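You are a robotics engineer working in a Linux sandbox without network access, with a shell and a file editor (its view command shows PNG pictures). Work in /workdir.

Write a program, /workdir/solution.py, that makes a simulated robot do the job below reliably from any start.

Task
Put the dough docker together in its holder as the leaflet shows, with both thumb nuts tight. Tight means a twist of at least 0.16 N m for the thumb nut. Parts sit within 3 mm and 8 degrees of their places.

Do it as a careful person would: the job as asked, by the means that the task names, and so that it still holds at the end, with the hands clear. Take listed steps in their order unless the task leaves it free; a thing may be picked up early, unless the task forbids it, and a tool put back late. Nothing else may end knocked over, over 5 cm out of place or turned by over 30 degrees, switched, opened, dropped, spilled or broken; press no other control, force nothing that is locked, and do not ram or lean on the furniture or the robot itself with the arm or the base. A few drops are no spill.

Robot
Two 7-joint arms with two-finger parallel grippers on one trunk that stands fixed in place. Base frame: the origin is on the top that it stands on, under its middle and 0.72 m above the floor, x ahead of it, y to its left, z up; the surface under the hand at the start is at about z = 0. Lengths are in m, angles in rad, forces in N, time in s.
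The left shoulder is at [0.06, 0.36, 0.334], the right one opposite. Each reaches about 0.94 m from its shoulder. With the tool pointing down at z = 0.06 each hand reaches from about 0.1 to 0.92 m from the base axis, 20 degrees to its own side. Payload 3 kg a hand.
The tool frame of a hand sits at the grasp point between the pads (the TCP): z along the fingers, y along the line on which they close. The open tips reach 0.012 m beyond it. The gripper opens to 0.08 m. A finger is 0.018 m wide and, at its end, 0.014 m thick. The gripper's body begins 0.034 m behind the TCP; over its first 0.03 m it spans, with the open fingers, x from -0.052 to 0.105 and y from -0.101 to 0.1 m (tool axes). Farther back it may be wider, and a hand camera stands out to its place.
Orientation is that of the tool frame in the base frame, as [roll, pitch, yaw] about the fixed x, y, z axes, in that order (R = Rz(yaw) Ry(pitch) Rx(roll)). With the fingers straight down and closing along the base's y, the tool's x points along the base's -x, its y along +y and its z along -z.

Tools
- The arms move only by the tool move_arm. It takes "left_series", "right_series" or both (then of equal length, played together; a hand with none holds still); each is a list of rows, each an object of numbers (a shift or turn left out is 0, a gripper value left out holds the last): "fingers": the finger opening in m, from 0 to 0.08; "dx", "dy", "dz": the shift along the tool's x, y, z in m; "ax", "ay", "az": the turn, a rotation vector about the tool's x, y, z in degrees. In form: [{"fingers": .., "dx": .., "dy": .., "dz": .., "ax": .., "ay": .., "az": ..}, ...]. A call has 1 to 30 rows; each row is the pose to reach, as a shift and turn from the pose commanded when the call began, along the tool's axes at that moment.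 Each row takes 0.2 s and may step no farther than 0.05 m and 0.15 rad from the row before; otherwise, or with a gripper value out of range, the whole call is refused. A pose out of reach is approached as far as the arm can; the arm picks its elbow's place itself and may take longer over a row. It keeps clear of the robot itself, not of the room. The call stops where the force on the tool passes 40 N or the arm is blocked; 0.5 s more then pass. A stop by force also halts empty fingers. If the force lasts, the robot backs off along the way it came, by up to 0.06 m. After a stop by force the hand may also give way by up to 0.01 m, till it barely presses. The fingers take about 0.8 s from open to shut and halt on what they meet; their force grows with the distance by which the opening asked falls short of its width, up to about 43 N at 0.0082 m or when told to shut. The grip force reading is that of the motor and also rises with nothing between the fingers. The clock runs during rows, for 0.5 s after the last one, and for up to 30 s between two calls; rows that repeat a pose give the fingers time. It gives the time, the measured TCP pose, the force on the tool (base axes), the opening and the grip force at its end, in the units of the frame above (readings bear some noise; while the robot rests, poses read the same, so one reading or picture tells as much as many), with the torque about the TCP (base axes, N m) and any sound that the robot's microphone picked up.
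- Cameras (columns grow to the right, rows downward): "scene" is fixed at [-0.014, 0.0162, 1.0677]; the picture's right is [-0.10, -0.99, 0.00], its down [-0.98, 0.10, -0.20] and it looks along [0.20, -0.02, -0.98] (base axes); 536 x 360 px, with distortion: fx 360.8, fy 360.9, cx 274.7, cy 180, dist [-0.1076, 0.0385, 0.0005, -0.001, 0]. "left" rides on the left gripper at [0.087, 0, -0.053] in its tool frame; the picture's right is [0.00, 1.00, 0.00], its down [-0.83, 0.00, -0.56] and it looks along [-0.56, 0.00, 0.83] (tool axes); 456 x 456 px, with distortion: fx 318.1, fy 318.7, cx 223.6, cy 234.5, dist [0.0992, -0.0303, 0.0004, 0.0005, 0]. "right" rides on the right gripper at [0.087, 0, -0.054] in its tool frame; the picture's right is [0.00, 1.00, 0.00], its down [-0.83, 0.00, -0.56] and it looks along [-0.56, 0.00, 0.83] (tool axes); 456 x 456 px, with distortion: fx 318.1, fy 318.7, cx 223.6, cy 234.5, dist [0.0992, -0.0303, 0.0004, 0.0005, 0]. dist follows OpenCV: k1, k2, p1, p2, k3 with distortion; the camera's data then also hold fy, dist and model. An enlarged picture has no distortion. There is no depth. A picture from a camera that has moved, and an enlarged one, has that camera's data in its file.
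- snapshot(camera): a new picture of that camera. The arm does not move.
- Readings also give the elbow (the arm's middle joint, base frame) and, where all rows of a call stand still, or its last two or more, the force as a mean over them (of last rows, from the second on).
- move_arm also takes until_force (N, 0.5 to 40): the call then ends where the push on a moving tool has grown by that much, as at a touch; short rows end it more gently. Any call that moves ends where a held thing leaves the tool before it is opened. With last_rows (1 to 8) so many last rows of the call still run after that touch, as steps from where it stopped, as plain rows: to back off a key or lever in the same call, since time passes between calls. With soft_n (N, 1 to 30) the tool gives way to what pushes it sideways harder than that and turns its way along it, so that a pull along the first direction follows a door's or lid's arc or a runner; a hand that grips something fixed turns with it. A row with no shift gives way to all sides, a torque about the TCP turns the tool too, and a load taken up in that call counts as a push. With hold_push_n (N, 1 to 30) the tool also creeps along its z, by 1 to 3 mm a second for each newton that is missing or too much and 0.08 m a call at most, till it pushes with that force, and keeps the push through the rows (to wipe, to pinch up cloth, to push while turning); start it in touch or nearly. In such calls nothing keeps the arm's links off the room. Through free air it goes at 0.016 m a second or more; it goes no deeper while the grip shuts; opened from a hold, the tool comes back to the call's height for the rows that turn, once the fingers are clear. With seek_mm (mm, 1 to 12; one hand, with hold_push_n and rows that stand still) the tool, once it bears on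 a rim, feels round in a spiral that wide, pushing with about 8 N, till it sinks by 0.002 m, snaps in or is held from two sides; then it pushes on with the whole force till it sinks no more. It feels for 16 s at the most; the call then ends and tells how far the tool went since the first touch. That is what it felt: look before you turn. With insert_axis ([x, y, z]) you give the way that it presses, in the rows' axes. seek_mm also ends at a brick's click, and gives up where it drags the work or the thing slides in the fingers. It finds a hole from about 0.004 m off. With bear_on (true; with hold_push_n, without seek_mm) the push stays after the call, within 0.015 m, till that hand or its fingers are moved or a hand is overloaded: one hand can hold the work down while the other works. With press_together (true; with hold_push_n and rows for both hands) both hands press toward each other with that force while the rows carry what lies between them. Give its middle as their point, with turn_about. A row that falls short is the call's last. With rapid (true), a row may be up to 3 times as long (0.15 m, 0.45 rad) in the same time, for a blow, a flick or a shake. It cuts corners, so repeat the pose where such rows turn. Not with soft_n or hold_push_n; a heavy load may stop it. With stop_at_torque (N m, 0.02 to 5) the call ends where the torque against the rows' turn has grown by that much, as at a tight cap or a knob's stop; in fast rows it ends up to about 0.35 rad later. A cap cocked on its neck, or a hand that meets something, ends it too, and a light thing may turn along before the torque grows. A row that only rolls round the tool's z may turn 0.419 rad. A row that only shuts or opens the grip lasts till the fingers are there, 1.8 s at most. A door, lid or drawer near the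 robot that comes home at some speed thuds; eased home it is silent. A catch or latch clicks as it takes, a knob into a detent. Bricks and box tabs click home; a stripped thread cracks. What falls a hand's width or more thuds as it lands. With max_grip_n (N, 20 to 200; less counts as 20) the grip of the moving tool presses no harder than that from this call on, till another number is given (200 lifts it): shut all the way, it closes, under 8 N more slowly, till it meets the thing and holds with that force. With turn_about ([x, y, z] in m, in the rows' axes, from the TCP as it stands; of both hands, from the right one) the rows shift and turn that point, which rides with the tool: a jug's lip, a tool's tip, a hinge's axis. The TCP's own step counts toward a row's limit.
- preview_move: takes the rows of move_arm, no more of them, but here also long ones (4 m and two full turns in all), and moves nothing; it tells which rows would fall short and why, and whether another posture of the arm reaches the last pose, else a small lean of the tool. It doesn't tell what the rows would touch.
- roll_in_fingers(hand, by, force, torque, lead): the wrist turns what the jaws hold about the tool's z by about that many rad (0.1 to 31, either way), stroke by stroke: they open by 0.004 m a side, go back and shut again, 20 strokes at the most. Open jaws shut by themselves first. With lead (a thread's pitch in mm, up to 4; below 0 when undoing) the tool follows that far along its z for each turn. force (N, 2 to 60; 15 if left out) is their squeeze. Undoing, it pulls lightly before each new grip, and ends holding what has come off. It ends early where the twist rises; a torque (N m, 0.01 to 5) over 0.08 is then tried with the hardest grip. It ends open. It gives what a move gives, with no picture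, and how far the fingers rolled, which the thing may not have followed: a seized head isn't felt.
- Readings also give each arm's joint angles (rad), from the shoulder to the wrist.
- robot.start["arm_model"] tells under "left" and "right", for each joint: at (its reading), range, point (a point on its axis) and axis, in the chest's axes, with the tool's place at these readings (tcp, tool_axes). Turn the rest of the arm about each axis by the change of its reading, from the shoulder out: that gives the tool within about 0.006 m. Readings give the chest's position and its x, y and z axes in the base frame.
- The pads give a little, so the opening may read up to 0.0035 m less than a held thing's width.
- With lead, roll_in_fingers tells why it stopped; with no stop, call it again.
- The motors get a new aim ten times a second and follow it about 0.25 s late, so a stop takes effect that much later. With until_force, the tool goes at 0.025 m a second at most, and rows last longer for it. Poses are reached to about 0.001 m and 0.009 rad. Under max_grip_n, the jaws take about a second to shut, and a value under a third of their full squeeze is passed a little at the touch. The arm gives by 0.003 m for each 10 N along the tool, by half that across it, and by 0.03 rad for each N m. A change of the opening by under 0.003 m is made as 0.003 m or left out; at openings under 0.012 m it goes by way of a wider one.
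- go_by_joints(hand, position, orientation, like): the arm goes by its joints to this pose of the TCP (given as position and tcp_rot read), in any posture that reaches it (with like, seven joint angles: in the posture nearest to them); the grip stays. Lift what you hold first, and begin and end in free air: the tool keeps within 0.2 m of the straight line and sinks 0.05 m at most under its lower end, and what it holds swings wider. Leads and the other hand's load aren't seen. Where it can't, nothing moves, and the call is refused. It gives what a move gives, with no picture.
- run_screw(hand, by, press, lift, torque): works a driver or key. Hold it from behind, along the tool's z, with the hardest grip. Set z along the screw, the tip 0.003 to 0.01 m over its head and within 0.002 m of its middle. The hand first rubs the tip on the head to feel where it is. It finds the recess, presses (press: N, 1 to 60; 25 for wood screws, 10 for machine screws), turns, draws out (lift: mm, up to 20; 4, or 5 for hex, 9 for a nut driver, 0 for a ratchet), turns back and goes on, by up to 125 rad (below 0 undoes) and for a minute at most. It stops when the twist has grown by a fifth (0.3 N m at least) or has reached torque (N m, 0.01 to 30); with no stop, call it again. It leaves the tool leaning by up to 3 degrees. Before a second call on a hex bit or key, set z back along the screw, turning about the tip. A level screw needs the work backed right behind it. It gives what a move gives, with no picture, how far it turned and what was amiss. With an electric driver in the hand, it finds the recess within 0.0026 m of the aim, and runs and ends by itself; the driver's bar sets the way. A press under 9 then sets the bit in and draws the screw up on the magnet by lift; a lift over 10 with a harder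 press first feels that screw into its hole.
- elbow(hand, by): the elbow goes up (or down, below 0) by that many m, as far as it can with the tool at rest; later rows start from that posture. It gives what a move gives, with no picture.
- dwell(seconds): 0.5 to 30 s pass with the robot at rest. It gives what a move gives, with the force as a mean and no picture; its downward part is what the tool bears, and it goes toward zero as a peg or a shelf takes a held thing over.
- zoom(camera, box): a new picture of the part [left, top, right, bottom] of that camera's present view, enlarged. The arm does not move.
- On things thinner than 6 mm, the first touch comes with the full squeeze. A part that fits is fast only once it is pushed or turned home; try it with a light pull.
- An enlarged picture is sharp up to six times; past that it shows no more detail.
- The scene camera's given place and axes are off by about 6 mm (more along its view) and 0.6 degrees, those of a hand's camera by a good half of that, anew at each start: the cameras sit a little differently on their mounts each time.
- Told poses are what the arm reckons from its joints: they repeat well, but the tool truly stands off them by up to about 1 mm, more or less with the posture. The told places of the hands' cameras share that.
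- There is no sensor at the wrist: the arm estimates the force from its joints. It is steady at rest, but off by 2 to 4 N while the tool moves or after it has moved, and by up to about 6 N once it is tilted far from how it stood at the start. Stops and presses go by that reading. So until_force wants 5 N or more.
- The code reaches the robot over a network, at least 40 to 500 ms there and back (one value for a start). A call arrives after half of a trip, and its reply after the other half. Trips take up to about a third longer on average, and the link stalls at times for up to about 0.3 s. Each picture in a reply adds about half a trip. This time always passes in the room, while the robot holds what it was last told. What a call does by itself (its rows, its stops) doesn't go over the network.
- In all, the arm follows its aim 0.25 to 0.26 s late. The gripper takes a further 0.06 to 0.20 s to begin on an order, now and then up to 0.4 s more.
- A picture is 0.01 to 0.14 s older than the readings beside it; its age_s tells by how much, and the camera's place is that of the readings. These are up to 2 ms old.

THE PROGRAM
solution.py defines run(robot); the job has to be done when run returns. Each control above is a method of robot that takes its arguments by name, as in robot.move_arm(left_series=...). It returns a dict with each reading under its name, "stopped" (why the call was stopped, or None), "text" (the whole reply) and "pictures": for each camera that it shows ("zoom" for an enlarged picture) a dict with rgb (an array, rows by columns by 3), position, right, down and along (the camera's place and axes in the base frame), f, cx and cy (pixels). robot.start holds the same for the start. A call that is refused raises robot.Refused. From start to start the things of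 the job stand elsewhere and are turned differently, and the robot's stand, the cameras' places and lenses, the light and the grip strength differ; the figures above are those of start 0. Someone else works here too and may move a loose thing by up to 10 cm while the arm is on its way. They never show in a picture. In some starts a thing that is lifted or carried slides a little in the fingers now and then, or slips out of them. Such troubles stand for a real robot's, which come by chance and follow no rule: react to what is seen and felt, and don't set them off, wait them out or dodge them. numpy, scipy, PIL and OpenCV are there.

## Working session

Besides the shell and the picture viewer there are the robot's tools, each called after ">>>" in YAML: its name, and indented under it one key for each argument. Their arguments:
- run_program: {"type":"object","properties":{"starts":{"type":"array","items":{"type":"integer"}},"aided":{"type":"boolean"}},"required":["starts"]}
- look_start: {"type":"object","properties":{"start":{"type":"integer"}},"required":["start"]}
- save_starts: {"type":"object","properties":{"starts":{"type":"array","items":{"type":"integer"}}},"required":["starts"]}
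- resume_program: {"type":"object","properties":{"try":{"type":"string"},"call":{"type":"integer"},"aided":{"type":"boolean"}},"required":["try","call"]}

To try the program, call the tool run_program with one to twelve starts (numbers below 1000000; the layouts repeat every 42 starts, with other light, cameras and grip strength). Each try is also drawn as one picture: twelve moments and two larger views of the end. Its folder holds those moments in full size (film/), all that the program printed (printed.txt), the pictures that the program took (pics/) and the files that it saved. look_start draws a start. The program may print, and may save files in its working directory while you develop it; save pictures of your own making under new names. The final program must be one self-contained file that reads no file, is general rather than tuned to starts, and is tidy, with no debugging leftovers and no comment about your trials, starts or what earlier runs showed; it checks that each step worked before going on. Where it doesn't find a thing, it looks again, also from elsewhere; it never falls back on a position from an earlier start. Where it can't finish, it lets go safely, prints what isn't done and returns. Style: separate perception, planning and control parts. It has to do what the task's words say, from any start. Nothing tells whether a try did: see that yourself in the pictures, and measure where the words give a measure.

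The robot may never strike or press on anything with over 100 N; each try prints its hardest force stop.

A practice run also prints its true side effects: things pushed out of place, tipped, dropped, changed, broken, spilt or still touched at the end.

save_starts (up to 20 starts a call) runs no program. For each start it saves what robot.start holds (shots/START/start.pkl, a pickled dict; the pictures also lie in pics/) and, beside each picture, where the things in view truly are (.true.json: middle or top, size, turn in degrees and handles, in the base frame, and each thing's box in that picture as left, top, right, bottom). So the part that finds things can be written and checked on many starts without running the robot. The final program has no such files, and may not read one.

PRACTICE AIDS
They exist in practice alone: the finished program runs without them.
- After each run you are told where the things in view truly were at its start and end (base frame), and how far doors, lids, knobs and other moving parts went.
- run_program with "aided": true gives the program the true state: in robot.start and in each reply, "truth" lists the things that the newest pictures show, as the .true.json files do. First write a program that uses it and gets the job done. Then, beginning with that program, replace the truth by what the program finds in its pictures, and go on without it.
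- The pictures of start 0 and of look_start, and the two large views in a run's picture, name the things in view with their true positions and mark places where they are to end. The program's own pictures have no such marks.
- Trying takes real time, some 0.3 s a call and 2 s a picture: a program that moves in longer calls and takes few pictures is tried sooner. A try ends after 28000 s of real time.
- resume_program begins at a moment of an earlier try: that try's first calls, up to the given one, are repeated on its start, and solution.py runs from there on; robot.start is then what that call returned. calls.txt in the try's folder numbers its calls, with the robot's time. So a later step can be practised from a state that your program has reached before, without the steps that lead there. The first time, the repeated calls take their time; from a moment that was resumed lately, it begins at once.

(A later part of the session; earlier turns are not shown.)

```bash
cd /workdir && cat src/g_job.py | head -420
```

```text
# ======================================================================================
# The job
# ======================================================================================

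ORDER = ("collar", *("wheel", "spacer") * 5, "wheel", "collar", "plate", "nut", "nut")
AXLE_LENGTH = 0.1445
PLATE_DEPTH = 0.010
LOOSE_NUT_RISE = 0.0116
TWIST_WANTED = 0.22
STATIONS = (("right", 0.42, -0.28, 15), ("right", 0.22, -0.28, 30), ("right", 0.22, -0.04, 30),
            ("left", 0.42, -0.02, 15), ("left", 0.42, 0.22, 15), ("left", 0.22, 0.22, 30))
STATION_HEIGHT, UNSEEN_BEYOND = 0.45, 0.65
SPANS = {"collar": 0.014, "spacer": 0.013, "wheel": 0.03, "plate": 0.041, "nut": 0.016}
SURE = 0.75


class Bench:
    """The two hands, and what is known of the things on the top."""

    def __init__(self, robot):
        self.frame, self.columns, self.parts = None, cKDTree([-UP]), []
        unseen = Room([Block(Pose([UNSEEN_BEYOND + 1, 0, 0]), (1, 2), 0, 2.0)], self.columns)
        self.hands = {side: Hand(robot, side, unseen) for side in SIDES}
        self.models = {side: hand.model for side, hand in self.hands.items()}
        self.active = None
        self.to_do = list(ORDER)
        self.stack_depth, self.nuts_on = AXLE_LENGTH, []
        self.strain, self.first_views = {}, {}

    def other(self, side):
        return self.hands[SIDES[1 - SIDES.index(side)]]

    def use(self, side):
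        """The hand of this side, once the other one is out of its way."""
        self.other(side).park()
        self.active = side
        return self.hands[side]

    def stud(self, index):
        return self.frame @ Pose([index * STUD_SPAN * MM, 0, 0])

    def rooms(self, without=None):
        top = self.frame.t[2] - self.stack_depth + 0.02 * bool(self.nuts_on)
        blocks = robot_blocks(self.models.values()) + wall_blocks(self.frame) + holder_blocks(self.frame, top)
        blocks += [block_of(part) for part in self.parts if part is not without]
        return {side: Room(blocks, self.columns, self.other(side).parked_balls) for side in SIDES}

    def station_views(self, side, x, y, tilt, count=3):
        hand = self.use(side)
        R = pointing_down(0, tilt * DEG)
        pose = Pose((x, y, STATION_HEIGHT) - R @ hand.camera.t, R)
        if not hand.travel(pose):
            return []
        if hand.width < WIDEST - 5 * MM:
            hand.open()
        views = [hand.look_wide()]
        for shift in ((0.045, 0, 0), (0, 0.045, 0))[:count - 1]:
            hand.move(pose.shifted(shift))
            views.append(hand.look_wide())
        return views

    def survey(self):
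        """Looks the top over, calibrates both cameras on the frame, and maps parts and obstacles."""
        groups = [(station[0], self.station_views(*station)) for station in STATIONS]
        views = [view for _, group in groups for view in group]
        self.first_views = {station: group[0] for station, (_, group) in zip(STATIONS, groups) if group}
        self.take_holder(views)
        self.calibrate_cameras()
        for side, group in groups:
            for view in group:
                view.camera = view.told @ self.hands[side].mount
        at_axle = Pose(self.frame.t, pointing_down(0)).at_height(0.135)
        self.strain = {side: float(shortfall(model.solve([at_axle])[1][0], 0.2)) for side, model in self.models.items()}
        raised = np.vstack([raised_points(group) for _, group in groups if group])
        known = robot_blocks(self.models.values()) + wall_blocks(self.frame) + holder_blocks(self.frame, 0.0)
        self.note(parts_in_all(views))
        self.columns = cKDTree(columns_under(raised, known + [block_of(part) for part in self.parts if part.score > 0.8]))
        for hand in self.hands.values():
            hand.room = Room(wall_blocks(self.frame), self.columns)

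    def take_holder(self, views):
        holder = find_holder(views)
        if holder.score < 0.3:
            raise GaveUp("the holder is not in sight")
        self.frame = holder.pose

    def frame_shape(self):
        depth = self.stack_depth / MM
        bare = [min(45.0, depth), 40.0 if depth > Stud.LENGTH - 3 else depth]
        return Frame([0 if index in self.nuts_on else length for index, length in enumerate(bare)])

    def frame_view(self, hand, radius):
        return hand.look_at(self.frame @ (np.array([STUD_SPAN / 2, 0, -12]) * MM), radius)

    def sight_frame(self, hand, wanted):
        """Views of the studs from several sides, with the fit of the frame in each."""
        inward = -1 if hand.side == "left" else 1
        views, frames = [], []
        for distance, yaw, tilt in ((0.17, 0, 10), (0.3, 0, 20), (0.15, 45, 30), (0.13, 90, 0), (0.13, 40, -5), (0.13, -15, 0)):
            middle = self.frame @ np.array([STUD_SPAN * MM / 2, 0, 0])
            pose = hand.aimed_at(middle, distance, inward * yaw * DEG, tilt * DEG)
            if not views and not hand.travel(pose.at_height(max(pose.t[2], TRAVEL_HEIGHT))):
                continue
            if not hand.move(pose):
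                continue
            view = self.frame_view(hand, 0.05 if views else 0.06)
            fit = find_frame(view, self.frame_shape(), self.frame, rough=not views)
            if fit.score > 0.4:
                views.append(view)
                frames.append(fit.pose)
                self.frame = frames[0]
            if len(views) == wanted:
                break
        return views, frames

    def calibrate_camera(self, hand):
        """Finds how a hand's camera sits on its mount. Returns the frame as that hand then sees it, or None."""
        hand.mount = Pose()
        views, frames = self.sight_frame(hand, 6)
        if len(views) < 3:
            return None
        hand.mount, self.frame, miss = calibrate(views, frames)
        hand.tip_height = self.frame.t[2]
        return self.frame if miss < 0.6 * MM else None

    def calibrate_cameras(self):
        for _ in range(3):
            left, right = (self.calibrate_camera(self.use(side)) for side in SIDES)
            if left and right and np.linalg.norm(left.t - right.t) < 4 * MM:
                return
            self.find_holder_again()
        raise GaveUp("the cameras do not agree on where the frame's studs are")

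    def find_holder_again(self):
        self.take_holder([view for station in STATIONS for view in self.station_views(*station, count=2)])

    def refit_frame(self, hand):
        """Measures the frame anew, for it has play in its holder. Returns whether it is in sight."""
        guess = self.frame.at_height(hand.tip_height)
        for radius in (0.004, 0.02):
            fit = locate(self.frame_view(hand, 0.04 + radius), self.frame_shape(), [guess], radius,
                         (0.005, 0.005, 0.0003, 0.015, 0.015, 0.03))
            if fit.score > 0.45:
                self.frame = fit.pose
                return True
        return False

    def recover_frame(self):
        """Finds the frame again, in case its holder was moved."""
        self.find_holder_again()
        if not self.sight_frame(self.hands[self.active], 1)[0]:
            raise GaveUp("the frame's studs are not in sight")

    def note(self, sightings):
        """Takes in parts that were seen; they replace what was thought to be in their places.

        Returns whether any of them is news.
        """
        news = False
        for seen in sightings:
            same = [part for part in self.parts if overlap(part, seen) or overlap(seen, part)]
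            if within(self.frame.inverse() @ seen.pose.t, HOLDER) or any(part.astray for part in same):
                continue
            if len(same) == 1 and same[0].kind == seen.kind:
                news |= differs(same[0], seen.pose)
                same[0].pose, same[0].score = seen.pose, max(seen.score, same[0].score)
            elif seen.score > 0.8 or not same:
                self.parts = [part for part in self.parts if part not in same] + [seen]
                news = True
        return news

    def glance(self, hand):
        return self.note([part for part in parts_in(hand.look_wide()) if part.score > SURE])

    def lacks(self, kind):
        """Whether fewer parts of this kind are known than are still to be put on."""
        return sum(part.kind == kind and part.score > SURE for part in self.parts) < self.to_do.count(kind)

    def search(self, kind):
        """Looks from one station after another, the nearest first, until no part of this kind is lacking.

        A part that fell may lean, stand on edge or lie on the holder. It shows as a change since the survey.
        """
        here, spots = self.hands[self.active].pose.t[:2], []
        stack = self.frame @ np.vstack([circle(Wheel.reach, 0)[0] * MM - depth * UP for depth in (AXLE_LENGTH, self.stack_depth)])
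        for station in sorted(STATIONS, key=lambda station: (station[0] != self.active, np.linalg.norm(here - station[1:3]))):
            views = self.station_views(*station) if self.lacks(kind) else []
            self.note(parts_in_all(views))
            if views and station in self.first_views:
                spots += new_spots(self.first_views[station], views[0], kind, stack)
        spots = [spot for spot in spots if all(part.score < SURE or gap(part, spot[None])[0] > 3 * MM for part in self.parts)]
        for spot in likeliest_first(spots)[:6] + [self.stud(1).t - 0.014 * UP] * (self.stack_depth > PLATE_DEPTH):
            if self.lacks(kind):
                self.examine(kind, spot)

    def examine(self, kind, spot):
        """Looks at a spot from several sides for a part that lies anyhow, and takes it in if it is there."""
        hand = self.use(SIDES[int(spot[1] < self.frame.t[1])])
        room, inward, views = self.rooms()[hand.side], -1 if hand.side == "left" else 1, []
        for yaw, tilt in ((0, 34), (0, 12), (80, 12), (-50, 12), (130, 20), (45, 44), (-90, 30), (90, 34), (170, 14)):
            pose = hand.aimed_at(spot, 0.41 - 0.6 * spot[2], inward * yaw * DEG, tilt * DEG)
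            if len(views) < 4 and can_hover(hand.model, room, pose) and hand.travel(pose):
                views.append(hand.look_at(spot, SPANS[kind] + 0.035))
        found = stray_in(views, kind, spot) if len(views) > 1 else None
        if found and found.score > 0.5 and apart(found.middle, self.frame.t) > 0.01:
            self.parts = [part for part in self.parts if apart(part.middle, found.middle) > (0.01 if part.score > SURE else 0.03)]
            self.parts.append(replace(found, score=1.0))


class Fetcher:
    """Finds a part on the top and brings it up in one hand."""

    def __init__(self, bench):
        self.bench = bench
        self.failed, self.searched = [], set()

    def choose(self, kind):
        """The part to take next: a sure one near the axle, where the room shrinks as the stack grows."""
        bench = self.bench
        if bench.lacks(kind) and (kind not in self.searched or not any(part.kind == kind for part in bench.parts)):
            bench.search(kind)
            self.searched.add(kind)
        parts = [part for part in bench.parts if part.kind == kind]
        if not parts:
            raise GaveUp(f"no {kind} is in sight")
        return min(parts, key=lambda part: (part.score < SURE, part.snags - 3.5 * part.astray, apart(part.middle, bench.frame.t)))

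    def best_way(self, part):
        """A reach at which to take a part, or one with a shift by which to slide it out first; None if there is neither.

        A wheel's pins give no hold to a hand that leans far.
        """
        bench, rooms = self.bench, self.bench.rooms(part)

        def effort(grasp):
            return grasp.cost + bench.strain[grasp.side] + 0.1 * (grasp.side != bench.active)

        grasp = min(plan_grasps(part, bench.models, rooms, self.failed), key=effort, default=None)
        if part.astray and (grasp is None or part.snags > 1) and within(bench.frame.inverse() @ part.middle, HOLDER, 0.025):
            return plan_rake(part, bench.frame, bench.models, rooms, self.failed) or (grasp, None)
        if part.score > SURE and (grasp is None or (part.kind == "wheel" and not part.astray and not is_upright(grasp.pose))):
            return plan_slide(part, bench.models, rooms, self.failed) or (grasp, None)
        return grasp, None

    def fetch(self, kind):
        """Returns the hand that holds a part of this kind, and the part's pose in the tool's frame."""
        bench = self.bench
        for _ in range(24):
            part = self.choose(kind)
            planned, (reach, shift) = part.pose, self.best_way(part)
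            if reach is None:
                self.pass_over(part)
            elif self.hover(reach) and not bench.glance(bench.hands[reach.side]):
                hand = bench.hands[reach.side]
                if shift is not None:
                    self.slide(part, planned, reach, shift)
                elif self.close_on(part, planned, reach):
                    bench.parts.remove(part)
                    hand.load, held = kind, hand.pose.inverse() @ part.pose
                    held = held.shifted((0, -middle_of(part.shape, held)[1], 0))
                    if not part.astray:
                        return hand, held
                    self.put_down(hand, held)
                hand.rise(TRAVEL_HEIGHT)
                hand.open()
                bench.glance(hand)
        raise GaveUp(f"no {kind} could be picked up")

    def pass_over(self, part):
        """Lets others of its kind go before a part that cannot be reached; in the end, failed ways get a new chance."""
        part.snags += 1
        if part.score < SURE or part.snags > 5:
            self.forget(part)
        elif part.snags > 3:
            self.failed.clear()

    def forget(self, part):
        self.bench.parts.remove(part)
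        self.searched.discard(part.kind)

    def hover(self, reach):
        """Goes above a reach with open fingers. Returns whether the arm came there."""
        hand = self.bench.use(reach.side)
        hand.rise(TRAVEL_HEIGHT, WIDEST)
        if hand.width < WIDEST - 5 * MM:
            hand.open()
        there = hand.travel(backed_off(reach.pose, TRAVEL_HEIGHT), reach.angles)
        if not there:
            self.failed.append(reach)
        return there

    def measure(self, hand, part):
        """Measures a part from close by, and which way up it lies. Returns whether it is there."""
        view, shape = hand.look_at(part.middle, SPANS[part.kind] + 0.008), part.shape
        guesses = [part.pose.turned(yaw * DEG * UP) for yaw in ((-5, 0, 5) if shape.period else (0,))]
        guesses += [] if shape.reversible else [turned_over(shape, part.pose)]
        give = 0.1 if part.astray else 0.01
        fit = locate(view, shape, guesses, 0.008, (0.01, 0.01, 0.001, give, give, 0.1))
        moved = middle_of(shape, fit.pose) - part.middle
        least = 0.45 if part.astray else 0.35 if np.linalg.norm(moved) < 3 * MM else 0.55
        there = fit.score > least * shape.usual_score and abs(moved[2]) < (5 if part.astray else 3) * MM
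        if there:
            part.pose = fit.pose
        return there

    def close_on(self, part, planned, grasp):
        """Grips a part with a grasp made for it at the pose `planned`. Returns whether it is between the fingers."""
        hand = self.bench.hands[grasp.side]
        if not hand.sink(backed_off(follow(grasp.pose, part, planned), grasp.pose.t[2] + 0.03), grasp.opening):
            self.failed.append(grasp)
            return False
        if not self.measure(hand, part):
            self.forget(part)
            if any(np.linalg.norm(grasp.pose.t - other.pose.t) < 0.02 for other in self.failed):
                self.bench.examine(part.kind, part.middle)
            self.failed.append(grasp)
            return False
        if part.pose.R[:, 2] @ planned.R[:, 2] < 0.9:
            return False
        pose = follow(grasp.pose, part, planned)
        hand.feel(backed_off(pose, pose.t[2] + 0.022), pose)
        if hand.is_at(pose, 2.5 * MM):
            hand.grip()
            if hand.holds(part.kind) or (part.kind == "wheel" and not is_upright(pose) and hand.width > 0.03):
                return True
            hand.open(grasp.opening)
        part.snags += 1
        if part.snags > 1 or not (hand.stopped or hand.is_at(pose, 0.005)):
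            self.failed.append(grasp)
        return False

    def slide(self, part, planned, reach, shift):
        """Drags, pushes or rakes a part to where there is room to take it."""
        hand, pose = self.bench.hands[reach.side], follow(reach.pose, part, planned)
        rakes = shift[2] < -1 * MM
        if reach.closes:
            ready = self.close_on(part, planned, reach)
        else:
            hand.open(reach.opening)
            ready = hand.sink(backed_off(pose, block_of(part).top + 0.02)) and (hand.feel(pose, force=6) or rakes)
            self.failed.append(reach)
        if ready:
            start = hand.pose
            way = shift * (1 if reach.closes else 1 + 0.005 / np.linalg.norm(shift))
            if not hand.feel(start.shifted(way * (0.1, 0.1, 1)), start.shifted(way), force=12 + 6 * rakes):
                self.failed.append(reach)
            part.pose = part.pose.shifted((hand.pose.t - start.t) * (1, 1, 0))
            if reach.closes:
                hand.open(reach.opening)
            elif not rakes:
                hand.move(hand.pose.shifted(-0.004 * shift / np.linalg.norm(shift)))
            if part.astray:
                self.forget(part)

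    def put_down(self, hand, held):
        """Lays what a hand holds on an open place, from where it can be taken afresh."""
        bench, kind, shape = self.bench, hand.load, SHAPES[hand.load]
        tilt, lean = righting(shape, held)
        tried = []
        for rest in plan_rests(kind, hand.side, hand.model, bench.rooms()[hand.side], tilt):
            if len(tried) == 6 or any(np.linalg.norm(rest.pose.t - other.pose.t) < 0.05 for other in tried):
                continue
            tried.append(rest)
            if hand.travel(backed_off(rest.pose, TRAVEL_HEIGHT), rest.angles) and hand.sink(backed_off(rest.pose, 0.04)):
                hand.feel(rest.pose, force=6)
                lying = hand.pose @ held
                flat = upright([*middle_of(shape, lying)[:2], shape.height * MM], lying.yaw)
                bench.parts.append(Part(kind, flat if lean < 45 * DEG else lying, SURE + 0.01))
                hand.open(rest.opening)
                hand.rise(TRAVEL_HEIGHT)
                return
        raise GaveUp(f"there is no room to put down the {kind}")


class Assembler:
    """Puts the parts in their places, one after another, and checks each."""

    def __init__(self, bench):
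        self.bench, self.fetcher = bench, Fetcher(bench)
        self.held = None
        self.trim = {side: np.zeros(3) for side in SIDES}

    def seat(self, kind, stud, phase):
        """The pose in which a part is to end."""
        bench = self.bench
        frame = upright(bench.stud(stud).t, bench.frame.yaw + phase)
        depth = Stud.LENGTH * MM if kind == "plate" else bench.stack_depth
        if kind == "plate":
            frame = Pose((bench.stud(0).t + bench.stud(1).t) / 2, frame.R)
        return frame.shifted((SHAPES[kind].height * MM - depth) * UP)

    def tool_for(self, kind, goal):
        """The tool pose that puts the held part at the goal, with the fingers across the frame."""
        period = SHAPES[kind].period or 1e-3
        tool = goal @ self.held.inverse()
        off = wrap(self.bench.frame.yaw - heading(tool))
        return tool.turned(period * np.round(off / period) * UP, goal.t)

    def suits(self, hand, tool):
        """Whether the part lies in the fingers so that the hand can lower it at this pose."""
        return (is_upright(tool) and abs(self.held.t[0]) < 0.014
                and hand.model.solve([tool.at_height(TRAVEL_HEIGHT), tool.at_height(0.135)])[1].min() > 0.03)

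    def lookout(self, tool):
        """A pose with these axes from which the camera sees both studs below a held part."""
        ahead = turn(heading(tool) * UP) @ np.array([0.04 + 0.08 * tilt_of(tool), 0, 0])
        return Pose(self.bench.frame.t + ahead, tool.R).at_height(TRAVEL_HEIGHT)

    def measure_held(self, hand):
        """Measures how the part lies in the fingers now."""
        shape, guess = SHAPES[hand.load], hand.pose @ self.held
        for reach in (0.008, 0.014):
            view = hand.look_at(guess.t, SPANS[hand.load] + reach)
            fit = locate(view, shape, [guess], reach, (0.004, 0.004, 0.002, 0.1, 0.1, 0.1))
            if fit.score > 0.45 * shape.usual_score:
                self.held = hand.pose.inverse() @ fit.pose
                return
```

```bash
cd /workdir && cat src/g_job.py | sed -n 420,630p
```

```text
    def sight_studs(self, hand):
        """Measures the frame from the lookout, or from beside it. Returns whether it is in sight."""
        lookout = hand.pose
        return self.bench.refit_frame(hand) or any(hand.move(lookout.shifted(shift)) and self.bench.refit_frame(hand)
                                                   for shift in ((0.02, 0.02, 0), (0.02, -0.02, 0.02)))

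    def line_up(self, hand, seat):
        """Brings the held part just over the tip. Returns whether the hand could do so."""
        kind = hand.load
        for gap in (0.015, 0.005):
            self.measure_held(hand)
            above = self.tool_for(kind, seat.at_height(self.bench.frame.t[2] + SHAPES[kind].height * MM + gap))
            if not (self.suits(hand, above) and hand.move(above, step=Hand.GENTLE_STEP)):
                return False
        return True

    def lower(self, hand, seat):
        """Lowers the held part as far as the hand can go with it. Returns whether it went that far.

        Where the part catches at the start of its close fit, the hand tries again a little aside.
        """
        kind, frame = hand.load, self.bench.frame
        seated = self.tool_for(kind, seat).shifted(self.trim[hand.side])
        end = seated.at_height(max(seated.t[2] + 1.5 * MM, deepest_over_studs(seated, frame)))
        gate = seated.t[2] + frame.t[2] + SHAPES[kind].height * MM - seat.t[2]
        gate -= 0.0 if kind in ("plate", "nut") else Stud.LENGTH * MM
        enough = gate - 2.8 * MM if kind == "nut" else end.t[2] + 2.5 * MM
        if not hand.feel(end.at_height(gate + 2.5 * MM)):
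            return False
        for aside in (np.zeros(3), *(1 * MM * turn(step * 144 * DEG * UP)[:, 0] for step in range(5))):
            hand.home_in(end.shifted(aside).at_height(gate + 2.5 * MM))
            hand.feel(end.shifted(aside))
            if hand.pose.t[2] < enough:
                self.trim[hand.side] += 0.5 * aside
                return True
            hand.move(hand.pose.at_height(gate + 2.5 * MM))
        return False

    def thread(self, hand, stud, phase):
        """Carries the held part to its stud, lowers it and lets go. Returns whether it came to that."""
        bench, kind = self.bench, hand.load
        for _ in range(3):
            tool = self.tool_for(kind, self.seat(kind, stud, phase))
            if not (self.suits(hand, tool) and hand.travel(self.lookout(tool))):
                break
            if not self.sight_studs(hand):
                self.fetcher.put_down(hand, self.held)
                bench.recover_frame()
                return False
            seat = self.seat(kind, stud, phase)
            if self.line_up(hand, seat) and self.lower(hand, seat):
                hand.open(WIDTHS[kind] + SPARE_OPENING)
                return True
            print(f"the {kind} does not go on; trying again")
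            hand.move(hand.pose.at_height(max(hand.pose.t[2], bench.frame.t[2] + 0.03)), step=0.005)
        bench.strain[hand.side] += 1.0 if is_upright(tool) else 0.0
        self.fetcher.put_down(hand, self.held)
        return False

    def measure_placed(self, hand, kind, guess, play):
        """The fit of a part on its stud, which may be up to `play` above or below the guess."""
        view = hand.look_at(guess.t, SPANS[kind] + 0.006 + play)
        shape = SHAPES[kind]
        guesses = [guess.shifted(rise * UP).turned(yaw * UP) for rise in np.arange(-play, play + 1e-4, 1.5 * MM)
                   for yaw in (shape.yaws - 12 * DEG if kind == "wheel" else (0,))]
        best = sorted(guesses, key=lambda pose: -fit_score(view, shape, pose, 3.0))[:3]
        return max((locate(view, shape, [pose], 0.002, (0.001, 0.001, 0.002, 0.03, 0.03, 0.1), tries=1) for pose in best),
                   key=lambda fit: fit.score)

    def inspect(self, hand, kind, seat):
        """The pose of a part that is seen to be down on its seat, or None if no view shows it there."""
        hand.rise(self.bench.frame.t[2] + 0.05, WIDEST)
        for yaw in (None, 25, -25):
            if yaw is not None:
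                pose = hand.aimed_at(seat.t, 0.22, self.bench.frame.yaw + yaw * DEG, 0.0)
                if not hand.travel(pose.at_height(TRAVEL_HEIGHT)):
                    continue
            fit = self.measure_placed(hand, kind, seat, 3 * MM)
            if fit.score > 0.45 * SHAPES[kind].usual_score and abs(fit.pose.t[2] - seat.t[2]) < 3.5 * MM:
                return fit.pose
        return None

    def put_on(self, kind, stud, phase=0.0):
        """Sets a part of this kind on a stud. Returns the hand that did it and where the part is seen."""
        bench = self.bench
        for _ in range(10):
            try:
                hand, self.held = self.fetcher.fetch(kind)
                if not self.thread(hand, stud, phase):
                    continue
            except Slipped as slip:
                print(slip)
                hand = bench.hands[bench.active]
                hand.open()
            if apart(hand.pose.t, bench.stud(stud).t) < 0.06:
                seat = self.seat(kind, stud, phase)
                placed = self.inspect(hand, kind, seat.at_height(bench.frame.t[2] + LOOSE_NUT_RISE) if kind == "nut" else seat)
                if placed:
                    return hand, placed
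            self.fetcher.searched.discard(kind)
            hand.rise(TRAVEL_HEIGHT)
            bench.glance(hand)
        raise GaveUp(f"the {kind} could not be put in its place")

    def stagger(self, hand, seat):
        """Turns a wheel on the axle until its pins point as the leaflet shows. Returns whether they are seen to."""
        bench = self.bench
        for allowed in np.array([3, 3, 3, 5, 5, 6]) * DEG:
            wheel = self.inspect(hand, "wheel", seat)
            if wheel is None or abs(wrap(wheel.yaw - seat.yaw, Wheel.PITCH)) < allowed:
                return wheel is not None
            nudge = plan_nudge(wheel, seat, hand.side, hand.model, bench.rooms()[hand.side])
            if nudge is None or not hand.travel(backed_off(nudge[0].pose, TRAVEL_HEIGHT), nudge[0].angles):
                hand = bench.use(bench.other(hand.side).side)
                hand.travel(self.lookout(Pose(R=pointing_down(bench.frame.yaw))))
                continue
            way = nudge[1]
            hand.grip()
            if hand.sink(backed_off(way[0], way[0].t[2] + 0.012)) and hand.feel(way[0]):
                hand.feel(*way[1:3], force=6)
                hand.move(way[3], step=0.005)
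            hand.rise(bench.frame.t[2] + 0.05)
            hand.open()
        return False

    def regrip_nut(self, hand, nut, back, force):
        """Winds the open hand back, centres it on the nut and grips. Returns the nut's pose."""
        if back:
            hand.roll(back)
        for _ in range(3):
            fit = self.measure_placed(hand, "nut", nut, 1.5 * MM)
            if fit.score > 0.4:
                hand.move(Pose(fit.pose.t + 1 * MM * UP, pointing_down(heading(hand.pose))))
                hand.grip(force)
                return upright(fit.pose.t)
            hand.roll(0.4)
        raise GaveUp("the nut is not in sight on its stud")

    def tighten(self, hand, nut, seat):
        """Turns a nut down in a grip that slips before the thread can suffer. Returns the twist that it bears.

        Slipping fingers shake the wheels round, so the last turns go step by step and end when the twist rises.
        The twist reading is rough, so it has to pass the mark twice, with no long free run in between.
        """
        opening, passed = WIDTHS["nut"] + 0.01, []
        hand.move(Pose(nut.t + 1 * MM * UP, pointing_down(heading(hand.pose))), opening=opening, step=0.005)
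        for _ in range(30):
            back, forth = hand.room_to_roll()
            nut = self.regrip_nut(hand, nut, back if forth < 1.5 else 0.0, Hand.NUT_GRIP)
            if nut.t[2] > seat.t[2] + 2.8 * MM:
                hand.roll(hand.room_to_roll()[1], lead=THREAD_LEAD, press=0.5 * MM)
                hand.open(opening)
                continue
            if hand.roll_until_twist(TWIST_WANTED) > 2.5:
                passed.clear()
            twist = hand.let_go_twist(opening)
            passed += [twist] * (twist > TWIST_WANTED)
            if len(passed) == 2:
                return min(passed)
        raise GaveUp("a nut does not come tight")

    def assemble(self):
        bench, wheel_seat = self.bench, None
        while bench.to_do:
            kind = bench.to_do[0]
            if kind == "nut":
                stud = 1 - len(bench.nuts_on)
                hand, nut = self.put_on(kind, stud)
                bench.nuts_on.append(stud)
                print(f"nut tight with {self.tighten(hand, nut, self.seat(kind, stud, 0.0)):.2f} N m")
            else:
                phase = Wheel.PITCH / 2 * (kind == "wheel" and bench.to_do.count(kind) % 2)
                hand, _ = self.put_on(kind, 0, phase)
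                if kind == "wheel":
                    wheel_seat = self.seat(kind, 0, phase)
                if wheel_seat and kind != "plate" and not self.stagger(hand, wheel_seat) and kind != "wheel":
                    print(f"Not done: the pins of wheel {6 - bench.to_do.count('wheel')} are not seen to point as they should.")
                bench.stack_depth = PLATE_DEPTH if kind == "plate" else bench.stack_depth - SHAPES[kind].height * MM
            bench.to_do.pop(0)

    def clear_hands(self):
        """Puts down what a hand still holds, and draws both hands away."""
        for hand in self.bench.hands.values():
            try:
                if hand.load:
                    self.fetcher.put_down(hand, self.held)
            except (GaveUp, Slipped) as trouble:
                print(trouble)
                hand.load = None
                hand.feel(hand.pose.at_height(0.02), force=6)
            if hand.width < WIDEST - 5 * MM:
                hand.open(min(hand.width + SPARE_OPENING, WIDEST))
            hand.rise(TRAVEL_HEIGHT)


def run(robot):
    bench = Bench(robot)
    assembler = Assembler(bench)
    try:
        bench.survey()
        assembler.assemble()
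    except (GaveUp, robot.Refused) as trouble:
        print(f"Not done, because {trouble}. Still to do: {', '.join(bench.to_do)}.")
    finally:
        assembler.clear_hands()
```

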